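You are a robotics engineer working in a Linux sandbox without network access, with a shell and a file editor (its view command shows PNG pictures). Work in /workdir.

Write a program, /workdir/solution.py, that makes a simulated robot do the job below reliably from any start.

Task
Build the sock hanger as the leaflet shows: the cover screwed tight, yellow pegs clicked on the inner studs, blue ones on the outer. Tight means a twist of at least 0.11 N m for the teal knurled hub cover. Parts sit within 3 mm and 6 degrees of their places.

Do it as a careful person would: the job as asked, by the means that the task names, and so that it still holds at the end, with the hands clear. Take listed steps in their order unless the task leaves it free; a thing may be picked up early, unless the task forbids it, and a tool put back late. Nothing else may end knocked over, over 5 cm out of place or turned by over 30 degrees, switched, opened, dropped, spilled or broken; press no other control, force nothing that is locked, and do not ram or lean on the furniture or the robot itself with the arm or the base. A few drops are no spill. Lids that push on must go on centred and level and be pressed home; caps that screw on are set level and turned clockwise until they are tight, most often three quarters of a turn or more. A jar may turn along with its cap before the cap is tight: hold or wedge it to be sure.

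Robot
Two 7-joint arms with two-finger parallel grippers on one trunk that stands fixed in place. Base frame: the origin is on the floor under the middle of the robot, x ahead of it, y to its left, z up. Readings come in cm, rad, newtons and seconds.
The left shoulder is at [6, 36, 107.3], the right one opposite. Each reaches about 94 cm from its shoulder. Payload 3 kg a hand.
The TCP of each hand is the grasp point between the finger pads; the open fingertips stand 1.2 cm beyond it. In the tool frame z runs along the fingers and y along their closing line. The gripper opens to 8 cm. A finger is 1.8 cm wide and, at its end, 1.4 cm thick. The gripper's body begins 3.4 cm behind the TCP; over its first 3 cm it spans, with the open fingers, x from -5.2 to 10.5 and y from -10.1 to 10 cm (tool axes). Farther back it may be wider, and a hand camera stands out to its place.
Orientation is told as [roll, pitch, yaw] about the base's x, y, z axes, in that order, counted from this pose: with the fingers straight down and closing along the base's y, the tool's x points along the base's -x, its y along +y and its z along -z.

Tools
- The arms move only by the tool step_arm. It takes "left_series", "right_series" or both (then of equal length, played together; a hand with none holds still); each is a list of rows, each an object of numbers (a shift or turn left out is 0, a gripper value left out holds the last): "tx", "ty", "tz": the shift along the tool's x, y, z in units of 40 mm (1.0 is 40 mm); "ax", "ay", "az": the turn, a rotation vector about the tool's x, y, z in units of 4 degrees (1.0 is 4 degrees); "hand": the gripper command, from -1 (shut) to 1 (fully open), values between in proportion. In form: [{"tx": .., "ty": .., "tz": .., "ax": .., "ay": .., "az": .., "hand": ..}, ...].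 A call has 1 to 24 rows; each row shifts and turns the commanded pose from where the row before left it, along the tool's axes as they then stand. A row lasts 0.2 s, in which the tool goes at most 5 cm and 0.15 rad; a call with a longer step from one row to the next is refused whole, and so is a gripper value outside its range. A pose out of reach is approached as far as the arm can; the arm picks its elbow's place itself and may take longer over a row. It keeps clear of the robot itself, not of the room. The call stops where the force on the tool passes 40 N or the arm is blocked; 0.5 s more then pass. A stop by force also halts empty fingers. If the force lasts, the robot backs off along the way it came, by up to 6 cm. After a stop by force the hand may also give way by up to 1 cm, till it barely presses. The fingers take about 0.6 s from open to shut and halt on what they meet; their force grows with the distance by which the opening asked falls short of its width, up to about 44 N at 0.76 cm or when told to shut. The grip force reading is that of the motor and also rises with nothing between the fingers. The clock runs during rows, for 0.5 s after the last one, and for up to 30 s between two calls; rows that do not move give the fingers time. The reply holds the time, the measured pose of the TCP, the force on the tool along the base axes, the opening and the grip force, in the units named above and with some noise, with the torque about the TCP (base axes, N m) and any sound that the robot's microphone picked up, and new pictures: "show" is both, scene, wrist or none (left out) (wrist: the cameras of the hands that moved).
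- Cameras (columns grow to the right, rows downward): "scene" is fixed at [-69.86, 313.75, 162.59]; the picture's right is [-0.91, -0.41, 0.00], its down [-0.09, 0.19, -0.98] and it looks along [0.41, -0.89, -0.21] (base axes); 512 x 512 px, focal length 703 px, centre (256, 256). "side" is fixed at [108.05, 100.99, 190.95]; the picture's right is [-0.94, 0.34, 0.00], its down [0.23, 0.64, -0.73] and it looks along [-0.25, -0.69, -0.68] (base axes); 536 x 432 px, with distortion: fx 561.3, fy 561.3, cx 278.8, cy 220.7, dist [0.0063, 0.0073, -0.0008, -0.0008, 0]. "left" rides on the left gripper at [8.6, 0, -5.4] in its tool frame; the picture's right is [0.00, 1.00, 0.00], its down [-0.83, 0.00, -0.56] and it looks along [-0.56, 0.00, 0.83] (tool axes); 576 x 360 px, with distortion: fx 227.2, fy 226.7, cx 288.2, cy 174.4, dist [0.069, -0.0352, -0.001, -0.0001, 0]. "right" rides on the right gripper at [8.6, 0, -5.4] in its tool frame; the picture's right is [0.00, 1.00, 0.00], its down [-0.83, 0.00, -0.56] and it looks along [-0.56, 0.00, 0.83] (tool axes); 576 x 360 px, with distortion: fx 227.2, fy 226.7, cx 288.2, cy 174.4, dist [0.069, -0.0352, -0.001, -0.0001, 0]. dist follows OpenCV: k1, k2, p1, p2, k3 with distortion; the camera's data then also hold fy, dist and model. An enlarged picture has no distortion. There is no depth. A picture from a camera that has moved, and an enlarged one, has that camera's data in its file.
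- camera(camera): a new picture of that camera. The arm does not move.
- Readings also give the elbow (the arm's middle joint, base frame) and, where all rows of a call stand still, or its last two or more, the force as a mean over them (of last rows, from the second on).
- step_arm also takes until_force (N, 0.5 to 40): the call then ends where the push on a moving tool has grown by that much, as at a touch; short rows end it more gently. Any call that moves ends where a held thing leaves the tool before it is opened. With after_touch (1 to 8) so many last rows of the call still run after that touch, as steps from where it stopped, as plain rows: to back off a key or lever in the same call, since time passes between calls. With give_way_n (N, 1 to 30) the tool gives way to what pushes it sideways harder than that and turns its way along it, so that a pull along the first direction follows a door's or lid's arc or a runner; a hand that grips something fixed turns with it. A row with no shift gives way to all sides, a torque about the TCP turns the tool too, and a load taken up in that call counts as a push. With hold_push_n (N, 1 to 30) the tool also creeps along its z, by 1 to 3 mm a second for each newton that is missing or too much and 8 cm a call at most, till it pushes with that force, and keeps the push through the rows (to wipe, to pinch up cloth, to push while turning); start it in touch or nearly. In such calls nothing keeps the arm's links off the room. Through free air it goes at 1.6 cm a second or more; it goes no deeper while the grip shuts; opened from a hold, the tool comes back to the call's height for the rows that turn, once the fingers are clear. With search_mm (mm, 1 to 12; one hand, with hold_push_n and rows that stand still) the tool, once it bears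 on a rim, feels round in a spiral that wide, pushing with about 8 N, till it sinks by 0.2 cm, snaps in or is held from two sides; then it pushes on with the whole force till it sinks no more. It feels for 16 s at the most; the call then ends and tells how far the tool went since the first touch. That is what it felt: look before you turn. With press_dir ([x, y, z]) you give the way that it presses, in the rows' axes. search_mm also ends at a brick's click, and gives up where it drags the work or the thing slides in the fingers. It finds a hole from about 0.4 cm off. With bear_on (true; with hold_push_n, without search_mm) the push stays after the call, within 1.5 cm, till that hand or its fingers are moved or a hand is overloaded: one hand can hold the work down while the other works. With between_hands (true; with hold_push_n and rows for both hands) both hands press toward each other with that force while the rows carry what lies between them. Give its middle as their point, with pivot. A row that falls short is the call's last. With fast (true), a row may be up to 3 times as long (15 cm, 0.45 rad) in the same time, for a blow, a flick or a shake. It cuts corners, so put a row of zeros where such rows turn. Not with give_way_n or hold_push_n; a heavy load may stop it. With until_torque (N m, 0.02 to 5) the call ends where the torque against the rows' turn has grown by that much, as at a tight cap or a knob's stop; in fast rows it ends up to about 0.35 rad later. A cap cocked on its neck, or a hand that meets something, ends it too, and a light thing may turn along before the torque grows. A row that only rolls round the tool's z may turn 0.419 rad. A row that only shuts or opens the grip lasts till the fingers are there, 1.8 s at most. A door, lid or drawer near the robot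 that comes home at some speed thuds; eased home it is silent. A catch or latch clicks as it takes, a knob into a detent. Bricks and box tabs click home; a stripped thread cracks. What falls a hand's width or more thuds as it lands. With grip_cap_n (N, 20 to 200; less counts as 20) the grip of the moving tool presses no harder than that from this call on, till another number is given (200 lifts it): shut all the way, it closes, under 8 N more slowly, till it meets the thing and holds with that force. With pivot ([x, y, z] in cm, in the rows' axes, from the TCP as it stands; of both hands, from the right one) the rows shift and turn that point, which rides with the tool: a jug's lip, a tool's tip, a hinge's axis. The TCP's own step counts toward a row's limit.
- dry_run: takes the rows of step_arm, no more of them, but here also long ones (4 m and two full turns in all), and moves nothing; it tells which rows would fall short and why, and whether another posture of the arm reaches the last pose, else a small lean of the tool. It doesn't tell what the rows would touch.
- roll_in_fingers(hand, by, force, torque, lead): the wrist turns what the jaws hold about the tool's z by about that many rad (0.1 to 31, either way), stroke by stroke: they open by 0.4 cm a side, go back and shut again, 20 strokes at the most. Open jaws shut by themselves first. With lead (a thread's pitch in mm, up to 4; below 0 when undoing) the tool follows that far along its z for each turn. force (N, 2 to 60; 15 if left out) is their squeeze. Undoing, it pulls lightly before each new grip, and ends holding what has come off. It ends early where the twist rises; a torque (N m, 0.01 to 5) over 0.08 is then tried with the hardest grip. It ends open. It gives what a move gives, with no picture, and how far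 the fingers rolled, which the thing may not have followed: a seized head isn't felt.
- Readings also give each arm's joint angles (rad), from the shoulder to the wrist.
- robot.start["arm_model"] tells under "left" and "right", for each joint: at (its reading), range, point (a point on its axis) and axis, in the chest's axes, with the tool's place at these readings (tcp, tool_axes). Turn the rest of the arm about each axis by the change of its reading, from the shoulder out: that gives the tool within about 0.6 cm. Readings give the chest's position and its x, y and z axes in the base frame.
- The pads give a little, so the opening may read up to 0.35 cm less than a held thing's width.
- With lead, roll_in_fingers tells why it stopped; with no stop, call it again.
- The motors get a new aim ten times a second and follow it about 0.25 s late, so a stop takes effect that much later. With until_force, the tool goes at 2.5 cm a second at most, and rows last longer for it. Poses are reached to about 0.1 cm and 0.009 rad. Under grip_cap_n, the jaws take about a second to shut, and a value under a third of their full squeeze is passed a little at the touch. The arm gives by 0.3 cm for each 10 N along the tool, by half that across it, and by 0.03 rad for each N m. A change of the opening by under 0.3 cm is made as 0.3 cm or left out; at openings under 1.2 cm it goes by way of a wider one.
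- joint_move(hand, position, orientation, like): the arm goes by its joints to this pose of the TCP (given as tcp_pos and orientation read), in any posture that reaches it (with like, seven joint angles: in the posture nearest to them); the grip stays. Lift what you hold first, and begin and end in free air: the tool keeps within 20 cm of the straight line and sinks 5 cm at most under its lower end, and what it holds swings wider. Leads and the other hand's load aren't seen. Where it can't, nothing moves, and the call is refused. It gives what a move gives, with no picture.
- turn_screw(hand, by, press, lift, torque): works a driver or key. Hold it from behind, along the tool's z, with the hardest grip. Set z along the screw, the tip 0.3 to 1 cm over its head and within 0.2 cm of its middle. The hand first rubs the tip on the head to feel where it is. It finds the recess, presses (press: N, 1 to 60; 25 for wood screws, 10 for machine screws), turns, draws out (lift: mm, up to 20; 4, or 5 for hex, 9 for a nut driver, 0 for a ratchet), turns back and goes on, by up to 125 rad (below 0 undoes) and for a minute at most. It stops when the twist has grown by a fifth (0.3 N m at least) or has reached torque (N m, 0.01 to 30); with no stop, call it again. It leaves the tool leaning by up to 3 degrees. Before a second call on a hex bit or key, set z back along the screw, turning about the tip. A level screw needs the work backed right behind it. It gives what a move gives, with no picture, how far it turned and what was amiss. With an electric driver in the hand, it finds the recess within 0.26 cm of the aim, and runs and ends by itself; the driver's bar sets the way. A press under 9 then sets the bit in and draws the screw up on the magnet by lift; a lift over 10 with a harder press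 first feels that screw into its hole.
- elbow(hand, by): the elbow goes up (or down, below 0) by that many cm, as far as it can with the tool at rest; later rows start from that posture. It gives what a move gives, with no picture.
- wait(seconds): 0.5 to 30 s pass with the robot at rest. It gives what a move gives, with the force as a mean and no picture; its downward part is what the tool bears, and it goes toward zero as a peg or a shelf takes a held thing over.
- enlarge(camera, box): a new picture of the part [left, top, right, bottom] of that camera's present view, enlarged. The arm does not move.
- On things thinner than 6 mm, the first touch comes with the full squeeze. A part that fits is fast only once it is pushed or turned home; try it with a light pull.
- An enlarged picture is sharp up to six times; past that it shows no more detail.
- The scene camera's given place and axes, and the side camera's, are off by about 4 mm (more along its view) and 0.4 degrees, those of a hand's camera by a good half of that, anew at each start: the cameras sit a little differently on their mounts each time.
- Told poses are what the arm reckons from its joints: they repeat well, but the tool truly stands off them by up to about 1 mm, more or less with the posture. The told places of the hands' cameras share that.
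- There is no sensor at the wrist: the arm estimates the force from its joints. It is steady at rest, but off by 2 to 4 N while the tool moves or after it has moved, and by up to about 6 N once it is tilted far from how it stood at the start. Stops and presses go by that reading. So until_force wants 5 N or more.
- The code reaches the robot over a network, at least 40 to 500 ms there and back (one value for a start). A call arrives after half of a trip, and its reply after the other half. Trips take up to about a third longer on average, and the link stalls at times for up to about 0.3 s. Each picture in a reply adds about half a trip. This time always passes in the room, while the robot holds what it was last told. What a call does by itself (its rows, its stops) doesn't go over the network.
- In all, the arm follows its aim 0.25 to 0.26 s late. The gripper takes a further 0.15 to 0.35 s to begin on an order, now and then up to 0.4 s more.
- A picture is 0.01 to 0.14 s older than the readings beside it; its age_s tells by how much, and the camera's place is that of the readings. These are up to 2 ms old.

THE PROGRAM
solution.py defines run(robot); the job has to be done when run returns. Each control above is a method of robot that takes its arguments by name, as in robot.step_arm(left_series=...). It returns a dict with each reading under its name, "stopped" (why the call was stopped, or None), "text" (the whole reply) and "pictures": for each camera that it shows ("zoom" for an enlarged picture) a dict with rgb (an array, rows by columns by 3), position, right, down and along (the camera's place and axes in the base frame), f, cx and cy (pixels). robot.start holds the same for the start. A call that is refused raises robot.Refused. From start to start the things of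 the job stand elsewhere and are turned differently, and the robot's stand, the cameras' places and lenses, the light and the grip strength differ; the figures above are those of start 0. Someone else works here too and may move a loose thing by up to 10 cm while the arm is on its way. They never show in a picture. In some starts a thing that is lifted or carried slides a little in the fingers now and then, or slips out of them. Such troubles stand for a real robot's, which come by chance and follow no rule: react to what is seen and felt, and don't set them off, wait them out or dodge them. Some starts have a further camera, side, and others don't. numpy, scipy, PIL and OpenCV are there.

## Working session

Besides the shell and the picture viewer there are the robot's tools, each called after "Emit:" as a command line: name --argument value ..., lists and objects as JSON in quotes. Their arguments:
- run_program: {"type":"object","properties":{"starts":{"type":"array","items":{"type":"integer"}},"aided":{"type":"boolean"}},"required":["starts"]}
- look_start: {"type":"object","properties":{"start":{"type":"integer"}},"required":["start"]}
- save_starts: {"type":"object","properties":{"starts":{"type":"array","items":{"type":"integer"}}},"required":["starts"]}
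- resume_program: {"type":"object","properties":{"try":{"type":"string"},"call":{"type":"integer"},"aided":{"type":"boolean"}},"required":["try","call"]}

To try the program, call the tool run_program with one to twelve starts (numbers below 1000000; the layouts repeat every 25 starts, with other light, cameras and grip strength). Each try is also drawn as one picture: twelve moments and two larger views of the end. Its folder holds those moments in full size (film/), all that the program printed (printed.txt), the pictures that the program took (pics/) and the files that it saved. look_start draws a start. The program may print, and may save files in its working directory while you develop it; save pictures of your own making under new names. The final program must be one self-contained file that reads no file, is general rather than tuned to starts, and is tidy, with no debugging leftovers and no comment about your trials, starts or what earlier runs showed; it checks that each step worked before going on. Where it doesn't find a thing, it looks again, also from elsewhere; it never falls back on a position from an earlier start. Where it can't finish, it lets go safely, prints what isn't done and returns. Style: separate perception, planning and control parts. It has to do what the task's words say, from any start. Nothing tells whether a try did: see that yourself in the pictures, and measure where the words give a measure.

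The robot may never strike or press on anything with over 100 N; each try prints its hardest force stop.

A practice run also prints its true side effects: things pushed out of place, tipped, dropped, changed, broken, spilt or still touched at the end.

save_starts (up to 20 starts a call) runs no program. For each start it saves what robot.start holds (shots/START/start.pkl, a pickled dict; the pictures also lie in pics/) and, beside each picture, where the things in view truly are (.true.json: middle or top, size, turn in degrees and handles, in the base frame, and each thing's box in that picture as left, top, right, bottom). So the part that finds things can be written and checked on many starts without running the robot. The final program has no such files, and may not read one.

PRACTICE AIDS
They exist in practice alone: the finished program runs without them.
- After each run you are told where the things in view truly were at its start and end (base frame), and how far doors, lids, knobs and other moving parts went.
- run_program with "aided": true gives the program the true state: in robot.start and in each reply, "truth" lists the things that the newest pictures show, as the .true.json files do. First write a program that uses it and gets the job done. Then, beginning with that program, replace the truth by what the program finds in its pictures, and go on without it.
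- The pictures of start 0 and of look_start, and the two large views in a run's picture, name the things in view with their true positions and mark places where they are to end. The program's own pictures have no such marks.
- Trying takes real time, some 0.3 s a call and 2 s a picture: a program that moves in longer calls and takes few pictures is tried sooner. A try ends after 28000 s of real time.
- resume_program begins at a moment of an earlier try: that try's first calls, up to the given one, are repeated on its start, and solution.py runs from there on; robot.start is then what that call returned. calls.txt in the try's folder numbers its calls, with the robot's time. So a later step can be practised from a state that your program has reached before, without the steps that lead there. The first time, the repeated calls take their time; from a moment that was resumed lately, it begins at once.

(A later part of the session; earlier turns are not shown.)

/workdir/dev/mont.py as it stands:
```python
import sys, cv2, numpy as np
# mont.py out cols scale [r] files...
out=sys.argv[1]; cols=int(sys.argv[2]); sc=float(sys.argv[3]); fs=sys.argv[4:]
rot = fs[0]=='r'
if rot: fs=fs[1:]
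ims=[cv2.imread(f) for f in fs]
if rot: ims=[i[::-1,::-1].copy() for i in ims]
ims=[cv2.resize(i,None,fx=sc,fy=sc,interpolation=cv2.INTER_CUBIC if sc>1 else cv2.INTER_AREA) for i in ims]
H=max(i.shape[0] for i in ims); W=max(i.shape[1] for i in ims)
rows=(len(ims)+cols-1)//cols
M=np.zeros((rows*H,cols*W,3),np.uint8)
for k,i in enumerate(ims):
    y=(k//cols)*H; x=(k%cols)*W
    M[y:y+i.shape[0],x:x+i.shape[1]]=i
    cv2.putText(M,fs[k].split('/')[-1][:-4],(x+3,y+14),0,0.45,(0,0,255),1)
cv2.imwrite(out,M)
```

Emit:
run_program --starts '[811,812,813,814,815,816,817,818,819,820,821,822]'

```text
start 811: the program ran to its end; ended at 961 s after 586 calls; force stops 0; side effects: none; picture: runs/037_start811/film.png
truly, at the start (base frame, cm): teal hanger hub middle [76.7, 3.3, 75.3], turned -98.0 degrees; white hanger arm middle [58.0, 27.3, 75.1], turned -83.0 degrees; white hanger arm middle [62.0, 20.0, 75.1], turned -92.0 degrees; white hanger arm middle [68.7, 23.4, 75.1], turned -116.0 degrees; white hanger arm middle [75.2, 29.2, 75.1], turned -85.0 degrees; white hanger arm middle [90.0, 30.1, 75.1], turned -98.0 degrees; white hanger arm middle [82.4, 26.5, 75.1], turned -71.0 degrees; teal knurled hub cover middle [62.1, -30.6, 75.0], turned -95.0 degrees; yellow hanger peg middle [72.2, -22.4, 78.0], turned -59.0 degrees; yellow hanger peg middle [84.7, -32.4, 78.0], turned -59.0 degrees; yellow hanger peg middle [77.4, -31.0, 78.0], turned -59.0 degrees; yellow hanger peg middle [79.5, -23.9, 78.0], turned -59.0 degrees; yellow hanger peg middle [84.2, -21.0, 78.0], turned -59.0 degrees; yellow hanger peg middle [86.8, -25.3, 78.0], turned -59.0 degrees; blue hanger peg middle [74.8, -26.7, 78.0], turned -59.0 degrees; blue hanger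 peg middle [80.0, -35.3, 78.0], turned -59.0 degrees
truly, at the end (base frame, cm): teal hanger hub middle [64.9, -2.1, 75.3], turned 152.0 degrees; white hanger arm middle [59.1, 6.2, 75.1], turned 152.0 degrees; white hanger arm middle [59.4, -2.9, 75.1], turned -147.0 degrees; white hanger arm middle [66.7, 11.0, 75.1], turned 92.0 degrees; white hanger arm middle [67.4, -7.0, 75.1], turned -87.0 degrees; white hanger arm middle [74.7, 6.7, 75.1], turned 32.0 degrees; white hanger arm middle [75.0, -2.2, 75.1], turned -28.0 degrees; teal knurled hub cover middle [67.0, 2.0, 76.4], turned -146.0 degrees; yellow hanger peg middle [59.6, -2.8, 78.6], turned -147.0 degrees; yellow hanger peg middle [74.8, -2.1, 78.6], turned 153.0 degrees; yellow hanger peg middle [59.2, 6.1, 78.6], turned 151.0 degrees; yellow hanger peg middle [74.5, 6.6, 78.6], turned -148.0 degrees; yellow hanger peg middle [67.4, -6.8, 78.6], turned -86.0 degrees; yellow hanger peg middle [66.7, 10.8, 78.6], turned -87.0 degrees; blue hanger peg middle [79.9, -4.8, 78.6], turned 152.0 degrees; blue hanger peg middle [67.7, -12.6, 78.6], turned 93.0 degrees
Looking the table over again: the cover part is not in the jaws.
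The sock hanger is built.

start 812: the program ran to its end; ended at 1077 s after 586 calls; force stops 0; side effects: none; picture: runs/037_start812/film.png
truly, at the start (base frame, cm): teal hanger hub middle [73.0, 4.2, 75.3], turned -79.0 degrees; white hanger arm middle [57.3, 30.8, 75.1], turned -83.0 degrees; white hanger arm middle [64.4, 22.1, 75.1], turned -104.0 degrees; white hanger arm middle [71.1, 29.8, 75.1], turned -86.0 degrees; white hanger arm middle [77.0, 29.5, 75.1], turned -86.0 degrees; white hanger arm middle [80.8, 22.2, 75.1], turned -87.0 degrees; white hanger arm middle [87.8, 31.4, 75.1], turned -68.0 degrees; teal knurled hub cover middle [62.5, -22.8, 75.0], turned -86.0 degrees; yellow hanger peg middle [71.6, -10.1, 78.0], turned -86.0 degrees; yellow hanger peg middle [78.2, -24.7, 78.0], turned -86.0 degrees; yellow hanger peg middle [72.3, -20.1, 78.0], turned -86.0 degrees; yellow hanger peg middle [77.5, -14.7, 78.0], turned -86.0 degrees; yellow hanger peg middle [83.0, -14.3, 78.0], turned -86.0 degrees; yellow hanger peg middle [83.3, -19.3, 78.0], turned -86.0 degrees; blue hanger peg middle [72.0, -15.1, 78.0], turned -86.0 degrees; blue hanger peg middle [72.7, -25.1, 78.0], turned -86.0 degrees
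truly, at the end (base frame, cm): teal hanger hub middle [68.2, 14.1, 75.3], turned -27.0 degrees; white hanger arm middle [73.7, 14.9, 75.1], turned 33.0 degrees; white hanger arm middle [74.1, 6.0, 75.1], turned -27.0 degrees; white hanger arm middle [66.7, 1.1, 75.1], turned -85.0 degrees; white hanger arm middle [58.6, 5.1, 75.1], turned -146.0 degrees; white hanger arm middle [65.7, 19.0, 75.1], turned 93.0 degrees; white hanger arm middle [58.1, 14.0, 75.1], turned 154.0 degrees; teal knurled hub cover middle [66.1, 10.0, 76.4], turned 76.0 degrees; yellow hanger peg middle [73.9, 6.1, 78.6], turned -27.0 degrees; yellow hanger peg middle [73.6, 14.8, 78.6], turned 32.0 degrees; yellow hanger peg middle [58.7, 5.2, 78.6], turned 36.0 degrees; yellow hanger peg middle [66.7, 1.3, 78.6], turned 96.0 degrees; yellow hanger peg middle [58.2, 13.9, 78.6], turned 153.0 degrees; yellow hanger peg middle [65.7, 18.8, 78.6], turned 92.0 degrees; blue hanger peg middle [79.1, 3.4, 78.6], turned -27.0 degrees; blue hanger peg middle [53.0, 16.4, 78.6], turned 154.0 degrees
Looking the table over again: the arm part is not where it was.
The sock hanger is built.

start 813: the program ran to its end; ended at 1065 s after 635 calls; force stops 0; side effects: none; picture: runs/037_start813/film.png
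truly, at the start (base frame, cm): teal hanger hub middle [76.0, -3.2, 75.3], turned -119.0 degrees; white hanger arm middle [59.4, 24.7, 75.1], turned -111.0 degrees; white hanger arm middle [65.5, 15.2, 75.1], turned -84.0 degrees; white hanger arm middle [71.3, 28.4, 75.1], turned -89.0 degrees; white hanger arm middle [77.4, 16.5, 75.1], turned -88.0 degrees; white hanger arm middle [91.7, 30.4, 75.1], turned -101.0 degrees; white hanger arm middle [84.1, 30.3, 75.1], turned -120.0 degrees; teal knurled hub cover middle [58.1, -19.2, 75.0], turned -90.0 degrees; yellow hanger peg middle [72.3, -20.6, 78.0], turned -96.0 degrees; yellow hanger peg middle [76.3, -36.0, 78.0], turned -96.0 degrees; yellow hanger peg middle [71.3, -30.5, 78.0], turned -96.0 degrees; yellow hanger peg middle [77.2, -26.1, 78.0], turned -96.0 degrees; yellow hanger peg middle [82.7, -26.6, 78.0], turned -96.0 degrees; yellow hanger peg middle [82.2, -31.6, 78.0], turned -96.0 degrees; blue hanger peg middle [71.8, -25.5, 78.0], turned -96.0 degrees; blue hanger peg middle [70.8, -35.5, 78.0], turned -96.0 degrees
truly, at the end (base frame, cm): teal hanger hub middle [64.5, -1.9, 75.3], turned 147.0 degrees; white hanger arm middle [59.0, -2.2, 75.1], turned -153.0 degrees; white hanger arm middle [59.4, 6.8, 75.1], turned 147.0 degrees; white hanger arm middle [66.7, -7.0, 75.1], turned -92.0 degrees; white hanger arm middle [67.4, 10.9, 75.1], turned 87.0 degrees; white hanger arm middle [74.6, -2.9, 75.1], turned -32.0 degrees; white hanger arm middle [75.0, 6.1, 75.1], turned 27.0 degrees; teal knurled hub cover middle [67.0, 1.9, 76.4], turned -81.0 degrees; yellow hanger peg middle [59.6, 6.7, 78.6], turned 147.0 degrees; yellow hanger peg middle [74.8, 6.0, 78.6], turned -153.0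 degrees; yellow hanger peg middle [66.7, -6.8, 78.6], turned -91.0 degrees; yellow hanger peg middle [74.4, -2.8, 78.6], turned 148.0 degrees; yellow hanger peg middle [67.4, 10.7, 78.6], turned 87.0 degrees; yellow hanger peg middle [59.2, -2.1, 78.6], turned -153.0 degrees; blue hanger peg middle [66.4, -12.6, 78.6], turned 87.0 degrees; blue hanger peg middle [67.7, 16.5, 78.6], turned 88.0 degrees
The sock hanger is built.

start 814: the program ran to its end; ended at 1119 s after 629 calls; force stops 0; side effects: none; picture: runs/037_start814/film.png
truly, at the start (base frame, cm): teal hanger hub middle [69.7, 1.4, 75.3], turned -81.0 degrees; white hanger arm middle [60.8, 23.0, 75.1], turned -105.0 degrees; white hanger arm middle [65.8, 19.6, 75.1], turned -92.0 degrees; white hanger arm middle [70.7, 31.9, 75.1], turned -95.0 degrees; white hanger arm middle [75.3, 22.2, 75.1], turned -98.0 degrees; white hanger arm middle [80.1, 19.5, 75.1], turned -90.0 degrees; white hanger arm middle [85.3, 21.4, 75.1], turned -73.0 degrees; teal knurled hub cover middle [61.1, -27.1, 75.0], turned -115.0 degrees; yellow hanger peg middle [72.6, -20.7, 78.0], turned -71.0 degrees; yellow hanger peg middle [82.7, -33.1, 78.0], turned -71.0 degrees; yellow hanger peg middle [75.8, -30.1, 78.0], turned -71.0 degrees; yellow hanger peg middle [79.4, -23.6, 78.0], turned -71.0 degrees; yellow hanger peg middle [84.6, -21.8, 78.0], turned -71.0 degrees; yellow hanger peg middle [86.2, -26.6, 78.0], turned -71.0 degrees; blue hanger peg middle [74.2, -25.4, 78.0], turned -71.0 degrees; blue hanger peg middle [77.5, -34.9, 78.0], turned -71.0 degrees
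truly, at the end (base frame, cm): teal hanger hub middle [71.6, 2.2, 75.3], turned -88.0 degrees; white hanger arm middle [74.9, -2.2, 75.1], turned -28.0 degrees; white hanger arm middle [67.2, -7.0, 75.1], turned -88.0 degrees; white hanger arm middle [59.1, 6.3, 75.1], turned 151.0 degrees; white hanger arm middle [59.4, -2.7, 75.1], turned -147.0 degrees; white hanger arm middle [74.6, 6.8, 75.1], turned 32.0 degrees; white hanger arm middle [66.7, 11.0, 75.1], turned 92.0 degrees; teal knurled hub cover middle [67.0, 2.1, 76.4], turned 28.0 degrees; yellow hanger peg middle [74.8, -2.1, 78.6], turned -29.0 degrees; yellow hanger peg middle [74.5, 6.7, 78.6], turned 32.0 degrees; yellow hanger peg middle [67.2, -6.8, 78.6], turned -87.0 degrees; yellow hanger peg middle [59.2, 6.2, 78.6], turned -29.0 degrees; yellow hanger peg middle [66.7, 10.8, 78.6], turned -88.0 degrees; yellow hanger peg middle [59.6, -2.6, 78.6], turned 33.0 degrees; blue hanger peg middle [54.2, 9.0, 78.6], turned 151.0 degrees; blue hanger peg middle [79.4, 9.8, 78.6], turned 32.0 degrees
The sock hanger is built.

start 815: the program ran to its end; ended at 1508 s after 850 calls; force stops 0; side effects: none; picture: runs/037_start815/film.png
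truly, at the start (base frame, cm): teal hanger hub middle [77.3, 4.7, 75.3], turned -125.0 degrees; white hanger arm middle [56.1, 26.3, 75.1], turned -79.0 degrees; white hanger arm middle [64.0, 22.6, 75.1], turned -92.0 degrees; white hanger arm middle [71.0, 32.4, 75.1], turned -99.0 degrees; white hanger arm middle [76.7, 30.6, 75.1], turned -87.0 degrees; white hanger arm middle [90.9, 19.5, 75.1], turned -89.0 degrees; white hanger arm middle [83.6, 27.5, 75.1], turned -115.0 degrees; teal knurled hub cover middle [65.5, -13.9, 75.0], turned -113.0 degrees; yellow hanger peg middle [74.1, -24.2, 78.0], turned -102.0 degrees; yellow hanger peg middle [76.2, -40.0, 78.0], turned -102.0 degrees; yellow hanger peg middle [71.9, -34.0, 78.0], turned -102.0 degrees; yellow hanger peg middle [78.4, -30.2, 78.0], turned -102.0 degrees; yellow hanger peg middle [83.7, -31.4, 78.0], turned -102.0 degrees; yellow hanger peg middle [82.7, -36.3, 78.0], turned -102.0 degrees; blue hanger peg middle [73.0, -29.1, 78.0], turned -102.0 degrees; blue hanger peg middle [70.9, -38.9, 78.0], turned -102.0 degrees
truly, at the end (base frame, cm): teal hanger hub middle [67.0, 2.9, 75.3], turned 153.0 degrees; white hanger arm middle [68.8, 16.0, 75.1], turned 93.0 degrees; white hanger arm middle [61.1, 11.1, 75.1], turned 153.0 degrees; white hanger arm middle [69.7, -2.0, 75.1], turned -86.0 degrees; white hanger arm middle [61.6, 2.1, 75.1], turned -148.0 degrees; white hanger arm middle [77.1, 3.0, 75.1], turned -26.0 degrees; white hanger arm middle [76.6, 11.9, 75.1], turned 33.0 degrees; teal knurled hub cover middle [69.1, 7.0, 76.4], turned -103.0 degrees; yellow hanger peg middle [61.2, 11.0, 78.6], turned 152.0 degrees; yellow hanger peg middle [76.4, 11.8, 78.6], turned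 -146.0 degrees; yellow hanger peg middle [61.8, 2.3, 78.6], turned -149.0 degrees; yellow hanger peg middle [68.8, 15.8, 78.6], turned 92.0 degrees; yellow hanger peg middle [77.0, 3.1, 78.6], turned -26.0 degrees; yellow hanger peg middle [69.7, -1.8, 78.6], turned 94.0 degrees; blue hanger peg middle [56.8, -0.8, 78.6], turned -147.0 degrees; blue hanger peg middle [56.1, 13.6, 78.6], turned 153.0 degrees
Looking the table over again: the yellow part is not in the jaws.
Looking the table over again: the blue part is not in the jaws.
Looking the table over again: the blue part is not in the jaws.
The sock hanger is built.

start 816: the program ran to its end; ended at 1118 s after 627 calls; force stops 0; side effects: none; picture: runs/037_start816/film.png
truly, at the start (base frame, cm): teal hanger hub middle [75.5, -3.4, 75.3], turned -101.0 degrees; white hanger arm middle [58.8, 16.8, 75.1], turned -61.0 degrees; white hanger arm middle [65.2, 33.5, 75.1], turned -75.0 degrees; white hanger arm middle [70.4, 31.1, 75.1], turned -89.0 degrees; white hanger arm middle [75.3, 33.1, 75.1], turned -76.0 degrees; white hanger arm middle [90.0, 22.1, 75.1], turned -78.0 degrees; white hanger arm middle [81.8, 22.1, 75.1], turned -98.0 degrees; teal knurled hub cover middle [60.3, -20.3, 75.0], turned -61.0 degrees; yellow hanger peg middle [74.5, -24.9, 78.0], turned -103.0 degrees; yellow hanger peg middle [76.5, -40.7, 78.0], turned -103.0 degrees; yellow hanger peg middle [72.3, -34.6, 78.0], turned -103.0 degrees; yellow hanger peg middle [78.7, -31.0, 78.0], turned -103.0 degrees; yellow hanger peg middle [84.1, -32.2, 78.0], turned -103.0 degrees; yellow hanger peg middle [83.0, -37.1, 78.0], turned -103.0 degrees; blue hanger peg middle [73.4, -29.8, 78.0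], turned -103.0 degrees; blue hanger peg middle [71.2, -39.5, 78.0], turned -103.0 degrees
truly, at the end (base frame, cm): teal hanger hub middle [71.7, 2.2, 75.3], turned -89.0 degrees; white hanger arm middle [67.4, -7.0, 75.1], turned -88.0 degrees; white hanger arm middle [74.8, 6.7, 75.1], turned 31.0 degrees; white hanger arm middle [75.0, -2.3, 75.1], turned -28.0 degrees; white hanger arm middle [59.3, 6.4, 75.1], turned 151.0 degrees; white hanger arm middle [67.0, 11.1, 75.1], turned 91.0 degrees; white hanger arm middle [59.5, -2.6, 75.1], turned -148.0 degrees; teal knurled hub cover middle [67.1, 2.1, 76.4], turned 85.0 degrees; yellow hanger peg middle [67.4, -6.8, 78.6], turned -88.0 degrees; yellow hanger peg middle [59.5, 6.3, 78.6], turned -29.0 degrees; yellow hanger peg middle [74.8, -2.2, 78.6], turned -27.0 degrees; yellow hanger peg middle [74.7, 6.6, 78.6], turned -149.0 degrees; yellow hanger peg middle [67.0, 10.9, 78.6], turned -90.0 degrees; yellow hanger peg middle [59.6, -2.5, 78.6], turned 32.0 degrees; blue hanger peg middle [67.6, -12.6, 78.6], turned 92.0 degrees; blue hanger peg middle [66.9, 16.7, 78.6], turned 90.0 degrees
Looking the table over again: the hub part is not where it was.
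The sock hanger is built.

start 817: the program ran to its end; ended at 1201 s after 703 calls; force stops 0; side effects: none; picture: runs/037_start817/film.png
truly, at the start (base frame, cm): teal hanger hub middle [75.6, -1.5, 75.3], turned -79.0 degrees; white hanger arm middle [57.8, 31.4, 75.1], turned -88.0 degrees; white hanger arm middle [64.2, 28.9, 75.1], turned -79.0 degrees; white hanger arm middle [70.0, 26.9, 75.1], turned -77.0 degrees; white hanger arm middle [77.1, 29.9, 75.1], turned -95.0 degrees; white hanger arm middle [89.3, 25.1, 75.1], turned -85.0 degrees; white hanger arm middle [81.7, 27.4, 75.1], turned -92.0 degrees; teal knurled hub cover middle [57.7, -24.4, 75.0], turned -90.0 degrees; yellow hanger peg middle [74.3, -13.6, 78.0], turned -100.0 degrees; yellow hanger peg middle [77.2, -29.3, 78.0], turned -100.0 degrees; yellow hanger peg middle [72.6, -23.5, 78.0], turned -100.0 degrees; yellow hanger peg middle [78.9, -19.4, 78.0], turned -100.0 degrees; yellow hanger peg middle [84.3, -20.4, 78.0], turned -100.0 degrees; yellow hanger peg middle [83.5, -25.3, 78.0], turned -100.0 degrees; blue hanger peg middle [73.5, -18.5, 78.0], turned -100.0 degrees; blue hanger peg middle [71.8, -28.4, 78.0], turned -100.0 degrees
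truly, at the end (base frame, cm): teal hanger hub middle [70.7, 3.2, 75.3], turned -146.0 degrees; white hanger arm middle [67.5, 16.0, 75.1], turned 93.0 degrees; white hanger arm middle [60.0, 11.1, 75.1], turned 153.0 degrees; white hanger arm middle [60.7, 2.0, 75.1], turned -146.0 degrees; white hanger arm middle [68.6, -2.0, 75.1], turned -87.0 degrees; white hanger arm middle [75.6, 12.0, 75.1], turned 34.0 degrees; white hanger arm middle [76.2, 3.1, 75.1], turned -25.0 degrees; teal knurled hub cover middle [68.1, 7.0, 76.4], turned -92.0 degrees; yellow hanger peg middle [60.9, 2.1, 78.6], turned -146.0 degrees; yellow hanger peg middle [67.5, 15.8, 78.6], turned -85.0 degrees; yellow hanger peg middle [68.6, -1.8, 78.6], turned -89.0 degrees; yellow hanger peg middle [60.2, 11.0, 78.6], turned 154.0 degrees; yellow hanger peg middle [75.5, 11.9, 78.6], turned -147.0 degrees; yellow hanger peg middle [76.0, 3.2, 78.6], turned -27.0 degrees; blue hanger peg middle [80.3, 15.1, 78.6], turned 34.0 degrees; blue hanger peg middle [55.1, 13.7, 78.6], turned -27.0 degrees
Looking the table over again: the cover part is not where it was.
The sock hanger is built.

start 818: the program ran to its end; ended at 1331 s after 712 calls; force stops 0; side effects: none; picture: runs/037_start818/film.png
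truly, at the start (base frame, cm): teal hanger hub middle [81.4, -0.3, 75.3], turned -89.0 degrees; white hanger arm middle [55.0, 22.5, 75.1], turned -87.0 degrees; white hanger arm middle [60.9, 29.3, 75.1], turned -95.0 degrees; white hanger arm middle [71.8, 17.9, 75.1], turned -94.0 degrees; white hanger arm middle [72.7, 33.5, 75.1], turned -86.0 degrees; white hanger arm middle [80.4, 26.8, 75.1], turned -96.0 degrees; white hanger arm middle [87.0, 33.7, 75.1], turned -74.0 degrees; teal knurled hub cover middle [60.9, -16.6, 75.0], turned -83.0 degrees; yellow hanger peg middle [74.1, -11.4, 78.0], turned -104.0 degrees; yellow hanger peg middle [75.9, -27.3, 78.0], turned -104.0 degrees; yellow hanger peg middle [71.7, -21.1, 78.0], turned -104.0 degrees; yellow hanger peg middle [78.3, -17.5, 78.0], turned -104.0 degrees; yellow hanger peg middle [83.6, -18.8, 78.0], turned -104.0 degrees; yellow hanger peg middle [82.4, -23.7, 78.0], turned -104.0 degrees; blue hanger peg middle [72.9, -16.2, 78.0], turned -104.0 degrees; blue hanger peg middle [70.6, -26.0, 78.0], turned -104.0 degrees
truly, at the end (base frame, cm): teal hanger hub middle [62.8, 12.9, 75.3], turned 28.0 degrees; white hanger arm middle [72.5, 4.1, 75.1], turned -32.0 degrees; white hanger arm middle [65.4, 17.8, 75.1], turned 87.0 degrees; white hanger arm middle [72.9, 13.0, 75.1], turned 28.0 degrees; white hanger arm middle [64.5, -0.2, 75.1], turned -92.0 degrees; white hanger arm middle [57.2, 13.6, 75.1], turned 148.0 degrees; white hanger arm middle [56.9, 4.6, 75.1], turned -152.0 degrees; teal knurled hub cover middle [64.9, 8.8, 76.4], turned 153.0 degrees; yellow hanger peg middle [72.8, 12.9, 78.6], turned 28.0 degrees; yellow hanger peg middle [64.6, 0.0, 78.6], turned 88.0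 degrees; yellow hanger peg middle [65.4, 17.6, 78.6], turned 87.0 degrees; yellow hanger peg middle [72.3, 4.2, 78.6], turned -32.0 degrees; yellow hanger peg middle [57.1, 4.7, 78.6], turned 28.0 degrees; yellow hanger peg middle [57.4, 13.5, 78.6], turned 148.0 degrees; blue hanger peg middle [64.3, -5.8, 78.6], turned -92.0 degrees; blue hanger peg middle [52.0, 2.0, 78.6], turned -153.0 degrees
The sock hanger is built.

start 819: the program ran to its end; ended at 1119 s after 648 calls; force stops 0; side effects: none; picture: runs/037_start819/film.png
truly, at the start (base frame, cm): teal hanger hub middle [77.4, -6.5, 75.3], turned -67.0 degrees; white hanger arm middle [59.1, 17.9, 75.1], turned -71.0 degrees; white hanger arm middle [64.8, 27.0, 75.1], turned -85.0 degrees; white hanger arm middle [69.6, 22.3, 75.1], turned -91.0 degrees; white hanger arm middle [75.7, 25.3, 75.1], turned -78.0 degrees; white hanger arm middle [81.4, 28.8, 75.1], turned -86.0 degrees; white hanger arm middle [86.5, 26.7, 75.1], turned -91.0 degrees; teal knurled hub cover middle [64.5, -33.2, 75.0], turned -76.0 degrees; yellow hanger peg middle [73.7, -25.4, 78.0], turned -90.0 degrees; yellow hanger peg middle [79.2, -40.5, 78.0], turned -90.0 degrees; yellow hanger peg middle [73.7, -35.4, 78.0], turned -90.0 degrees; yellow hanger peg middle [79.2, -30.5, 78.0], turned -90.0 degrees; yellow hanger peg middle [84.7, -30.5, 78.0], turned -90.0 degrees; yellow hanger peg middle [84.7, -35.5, 78.0], turned -90.0 degrees; blue hanger peg middle [73.7, -30.4, 78.0], turned -90.0 degrees; blue hanger peg middle [73.7, -40.4, 78.0], turned -90.0 degrees
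truly, at the end (base frame, cm): teal hanger hub middle [71.6, 2.5, 75.3], turned -86.0 degrees; white hanger arm middle [59.5, -2.9, 75.1], turned -146.0 degrees; white hanger arm middle [67.6, -6.8, 75.1], turned -85.0 degrees; white hanger arm middle [58.9, 6.1, 75.1], turned 154.0 degrees; white hanger arm middle [75.0, -1.8, 75.1], turned -26.0 degrees; white hanger arm middle [66.3, 11.1, 75.1], turned 94.0 degrees; white hanger arm middle [74.4, 7.2, 75.1], turned 35.0 degrees; teal knurled hub cover middle [67.0, 2.1, 76.4], turned 49.0 degrees; yellow hanger peg middle [59.6, -2.8, 78.6], turned -147.0 degrees; yellow hanger peg middle [67.6, -6.6, 78.6], turned -85.0 degrees; yellow hanger peg middle [74.2, 7.1, 78.6], turned -145.0 degrees; yellow hanger peg middle [66.3, 10.9, 78.6], turned -86.0 degrees; yellow hanger peg middle [59.0, 6.0, 78.6], turned 153.0 degrees; yellow hanger peg middle [74.9, -1.7, 78.6], turned -25.0 degrees; blue hanger peg middle [53.8, 8.6, 78.6], turned 154.0 degrees; blue hanger peg middle [80.1, -4.3, 78.6], turned 154.0 degrees
The sock hanger is built.

start 820: the program ran to its end; ended at 1282 s after 598 calls; force stops 0; side effects: none; picture: runs/037_start820/film.png
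truly, at the start (base frame, cm): teal hanger hub middle [74.2, 6.4, 75.3], turned -94.0 degrees; white hanger arm middle [59.6, 16.2, 75.1], turned -85.0 degrees; white hanger arm middle [63.3, 33.4, 75.1], turned -92.0 degrees; white hanger arm middle [69.0, 25.9, 75.1], turned -113.0 degrees; white hanger arm middle [76.6, 22.8, 75.1], turned -93.0 degrees; white hanger arm middle [82.4, 29.3, 75.1], turned -90.0 degrees; white hanger arm middle [91.1, 26.9, 75.1], turned -64.0 degrees; teal knurled hub cover middle [59.6, -28.4, 75.0], turned -105.0 degrees; yellow hanger peg middle [73.7, -13.2, 78.0], turned -99.0 degrees; yellow hanger peg middle [76.9, -28.9, 78.0], turned -99.0 degrees; yellow hanger peg middle [72.2, -23.1, 78.0], turned -99.0 degrees; yellow hanger peg middle [78.4, -19.0, 78.0], turned -99.0 degrees; yellow hanger peg middle [83.8, -19.8, 78.0], turned -99.0 degrees; yellow hanger peg middle [83.1, -24.8, 78.0], turned -99.0 degrees; blue hanger peg middle [72.9, -18.1, 78.0], turned -99.0 degrees; blue hanger peg middle [71.4, -28.0, 78.0], turned -99.0 degrees
truly, at the end (base frame, cm): teal hanger hub middle [70.8, 12.0, 75.3], turned -33.0 degrees; white hanger arm middle [75.9, 3.3, 75.1], turned -32.0 degrees; white hanger arm middle [68.8, 17.1, 75.1], turned 87.0 degrees; white hanger arm middle [76.3, 12.2, 75.1], turned 27.0 degrees; white hanger arm middle [67.9, -0.9, 75.1], turned -92.0 degrees; white hanger arm middle [60.3, 4.0, 75.1], turned -153.0 degrees; white hanger arm middle [60.8, 13.0, 75.1], turned 148.0 degrees; teal knurled hub cover middle [68.3, 8.1, 76.4], turned 83.0 degrees; yellow hanger peg middle [75.7, 3.4, 78.6], turned -33.0 degrees; yellow hanger peg middle [60.5, 4.1, 78.6], turned 27.0 degrees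; yellow hanger peg middle [76.1, 12.1, 78.6], turned 27.0 degrees; yellow hanger peg middle [67.9, -0.7, 78.6], turned -92.0 degrees; yellow hanger peg middle [68.7, 16.9, 78.6], turned 87.0 degrees; yellow hanger peg middle [60.9, 12.9, 78.6], turned 147.0 degrees; blue hanger peg middle [55.3, 1.5, 78.6], turned -153.0 degrees; blue hanger peg middle [80.6, 0.3, 78.6], turned 147.0 degrees
The sock hanger is built.

start 821: the program ran to its end; ended at 1381 s after 706 calls; force stops 0; side effects: none; picture: runs/037_start821/film.png
truly, at the start (base frame, cm): teal hanger hub middle [69.7, 5.2, 75.3], turned -71.0 degrees; white hanger arm middle [60.8, 24.1, 75.1], turned -99.0 degrees; white hanger arm middle [65.6, 26.2, 75.1], turned -89.0 degrees; white hanger arm middle [69.1, 30.3, 75.1], turned -91.0 degrees; white hanger arm middle [75.3, 23.3, 75.1], turned -100.0 degrees; white hanger arm middle [82.3, 25.9, 75.1], turned -89.0 degrees; white hanger arm middle [87.3, 30.6, 75.1], turned -102.0 degrees; teal knurled hub cover middle [63.3, -19.6, 75.0], turned -104.0 degrees; yellow hanger peg middle [74.5, -12.5, 78.0], turned -89.0 degrees; yellow hanger peg middle [80.3, -27.4, 78.0], turned -89.0 degrees; yellow hanger peg middle [74.7, -22.5, 78.0], turned -89.0 degrees; yellow hanger peg middle [80.1, -17.4, 78.0], turned -89.0 degrees; yellow hanger peg middle [85.6, -17.3, 78.0], turned -89.0 degrees; yellow hanger peg middle [85.7, -22.3, 78.0], turned -89.0 degrees; blue hanger peg middle [74.6, -17.5, 78.0], turned -89.0 degrees; blue hanger peg middle [74.8, -27.5, 78.0], turned -89.0 degrees
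truly, at the end (base frame, cm): teal hanger hub middle [69.2, 12.1, 75.3], turned -29.0 degrees; white hanger arm middle [67.1, -0.9, 75.1], turned -89.0 degrees; white hanger arm middle [66.8, 17.0, 75.1], turned 91.0 degrees; white hanger arm middle [74.7, 12.7, 75.1], turned 32.0 degrees; white hanger arm middle [74.8, 3.7, 75.1], turned -28.0 degrees; white hanger arm middle [59.2, 3.4, 75.1], turned -149.0 degrees; white hanger arm middle [59.1, 12.4, 75.1], turned 151.0 degrees; teal knurled hub cover middle [67.0, 8.0, 76.4], turned 91.0 degrees; yellow hanger peg middle [74.7, 3.8, 78.6], turned -29.0 degrees; yellow hanger peg middle [59.4, 3.5, 78.6], turned 31.0 degrees; yellow hanger peg middle [74.5, 12.6, 78.6], turned 32.0 degrees; yellow hanger peg middle [59.3, 12.3, 78.6], turned -27.0 degrees; yellow hanger peg middle [66.8, 16.8, 78.6], turned -89.0 degrees; yellow hanger peg middle [67.1, -0.7, 78.6], turned -89.0 degrees; blue hanger peg middle [67.3, -6.5, 78.6], turned -88.0 degrees; blue hanger peg middle [79.8, 1.1, 78.6], turned -29.0 degrees
Looking the table over again: the arm part is not where it was.
The sock hanger is built.

start 822: the program ran to its end; ended at 1259 s after 613 calls; force stops 0; side effects: none; picture: runs/037_start822/film.png
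truly, at the start (base frame, cm): teal hanger hub middle [75.9, 6.5, 75.3], turned -79.0 degrees; white hanger arm middle [58.5, 29.6, 75.1], turned -98.0 degrees; white hanger arm middle [65.7, 32.0, 75.1], turned -93.0 degrees; white hanger arm middle [71.4, 27.6, 75.1], turned -89.0 degrees; white hanger arm middle [76.9, 23.9, 75.1], turned -91.0 degrees; white hanger arm middle [81.6, 31.8, 75.1], turned -97.0 degrees; white hanger arm middle [87.0, 29.7, 75.1], turned -96.0 degrees; teal knurled hub cover middle [60.1, -22.9, 75.0], turned -124.0 degrees; yellow hanger peg middle [72.4, -11.3, 78.0], turned -89.0 degrees; yellow hanger peg middle [78.2, -26.2, 78.0], turned -89.0 degrees; yellow hanger peg middle [72.6, -21.3, 78.0], turned -89.0 degrees; yellow hanger peg middle [78.0, -16.2, 78.0], turned -89.0 degrees; yellow hanger peg middle [83.5, -16.1, 78.0], turned -89.0 degrees; yellow hanger peg middle [83.6, -21.1, 78.0], turned -89.0 degrees; blue hanger peg middle [72.5, -16.3, 78.0], turned -89.0 degrees; blue hanger peg middle [72.7, -26.3, 78.0], turned -89.0 degrees
truly, at the end (base frame, cm): teal hanger hub middle [64.7, 13.0, 75.3], turned 30.0 degrees; white hanger arm middle [67.1, 17.9, 75.1], turned 89.0 degrees; white hanger arm middle [59.2, 13.6, 75.1], turned 149.0 degrees; white hanger arm middle [74.7, 4.4, 75.1], turned -30.0 degrees; white hanger arm middle [74.8, 13.4, 75.1], turned 30.0 degrees; white hanger arm middle [66.9, 0.0, 75.1], turned -90.0 degrees; white hanger arm middle [59.1, 4.6, 75.1], turned -151.0 degrees; teal knurled hub cover middle [67.0, 9.0, 76.4], turned 140.0 degrees; yellow hanger peg middle [74.6, 13.3, 78.6], turned 29.0 degrees; yellow hanger peg middle [67.1, 17.8, 78.6], turned 89.0 degrees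; yellow hanger peg middle [74.6, 4.5, 78.6], turned 151.0 degrees; yellow hanger peg middle [66.9, 0.2, 78.6], turned 91.0 degrees; yellow hanger peg middle [59.3, 4.7, 78.6], turned -151.0 degrees; yellow hanger peg middle [59.4, 13.5, 78.6], turned 148.0 degrees; blue hanger peg middle [67.1, 23.6, 78.6], turned -91.0 degrees; blue hanger peg middle [54.2, 1.9, 78.6], turned -151.0 degrees
The sock hanger is built.
```

```bash
cd /workdir; F=$(for s in runs/037_*; do ls $s/pics/*_zoom.png | sort -t/ -k4 -n | tail -13 | head -1; done); echo $F; python3 dev/mont.py /tmp/m2.png 3 1.0 $F
```

```text
runs/037_start811/pics/608_zoom.png runs/037_start812/pics/608_zoom.png runs/037_start813/pics/660_zoom.png runs/037_start814/pics/652_zoom.png runs/037_start815/pics/881_zoom.png runs/037_start816/pics/651_zoom.png runs/037_start817/pics/729_zoom.png runs/037_start818/pics/740_zoom.png runs/037_start819/pics/674_zoom.png runs/037_start820/pics/622_zoom.png runs/037_start821/pics/735_zoom.png runs/037_start822/pics/636_zoom.png
```

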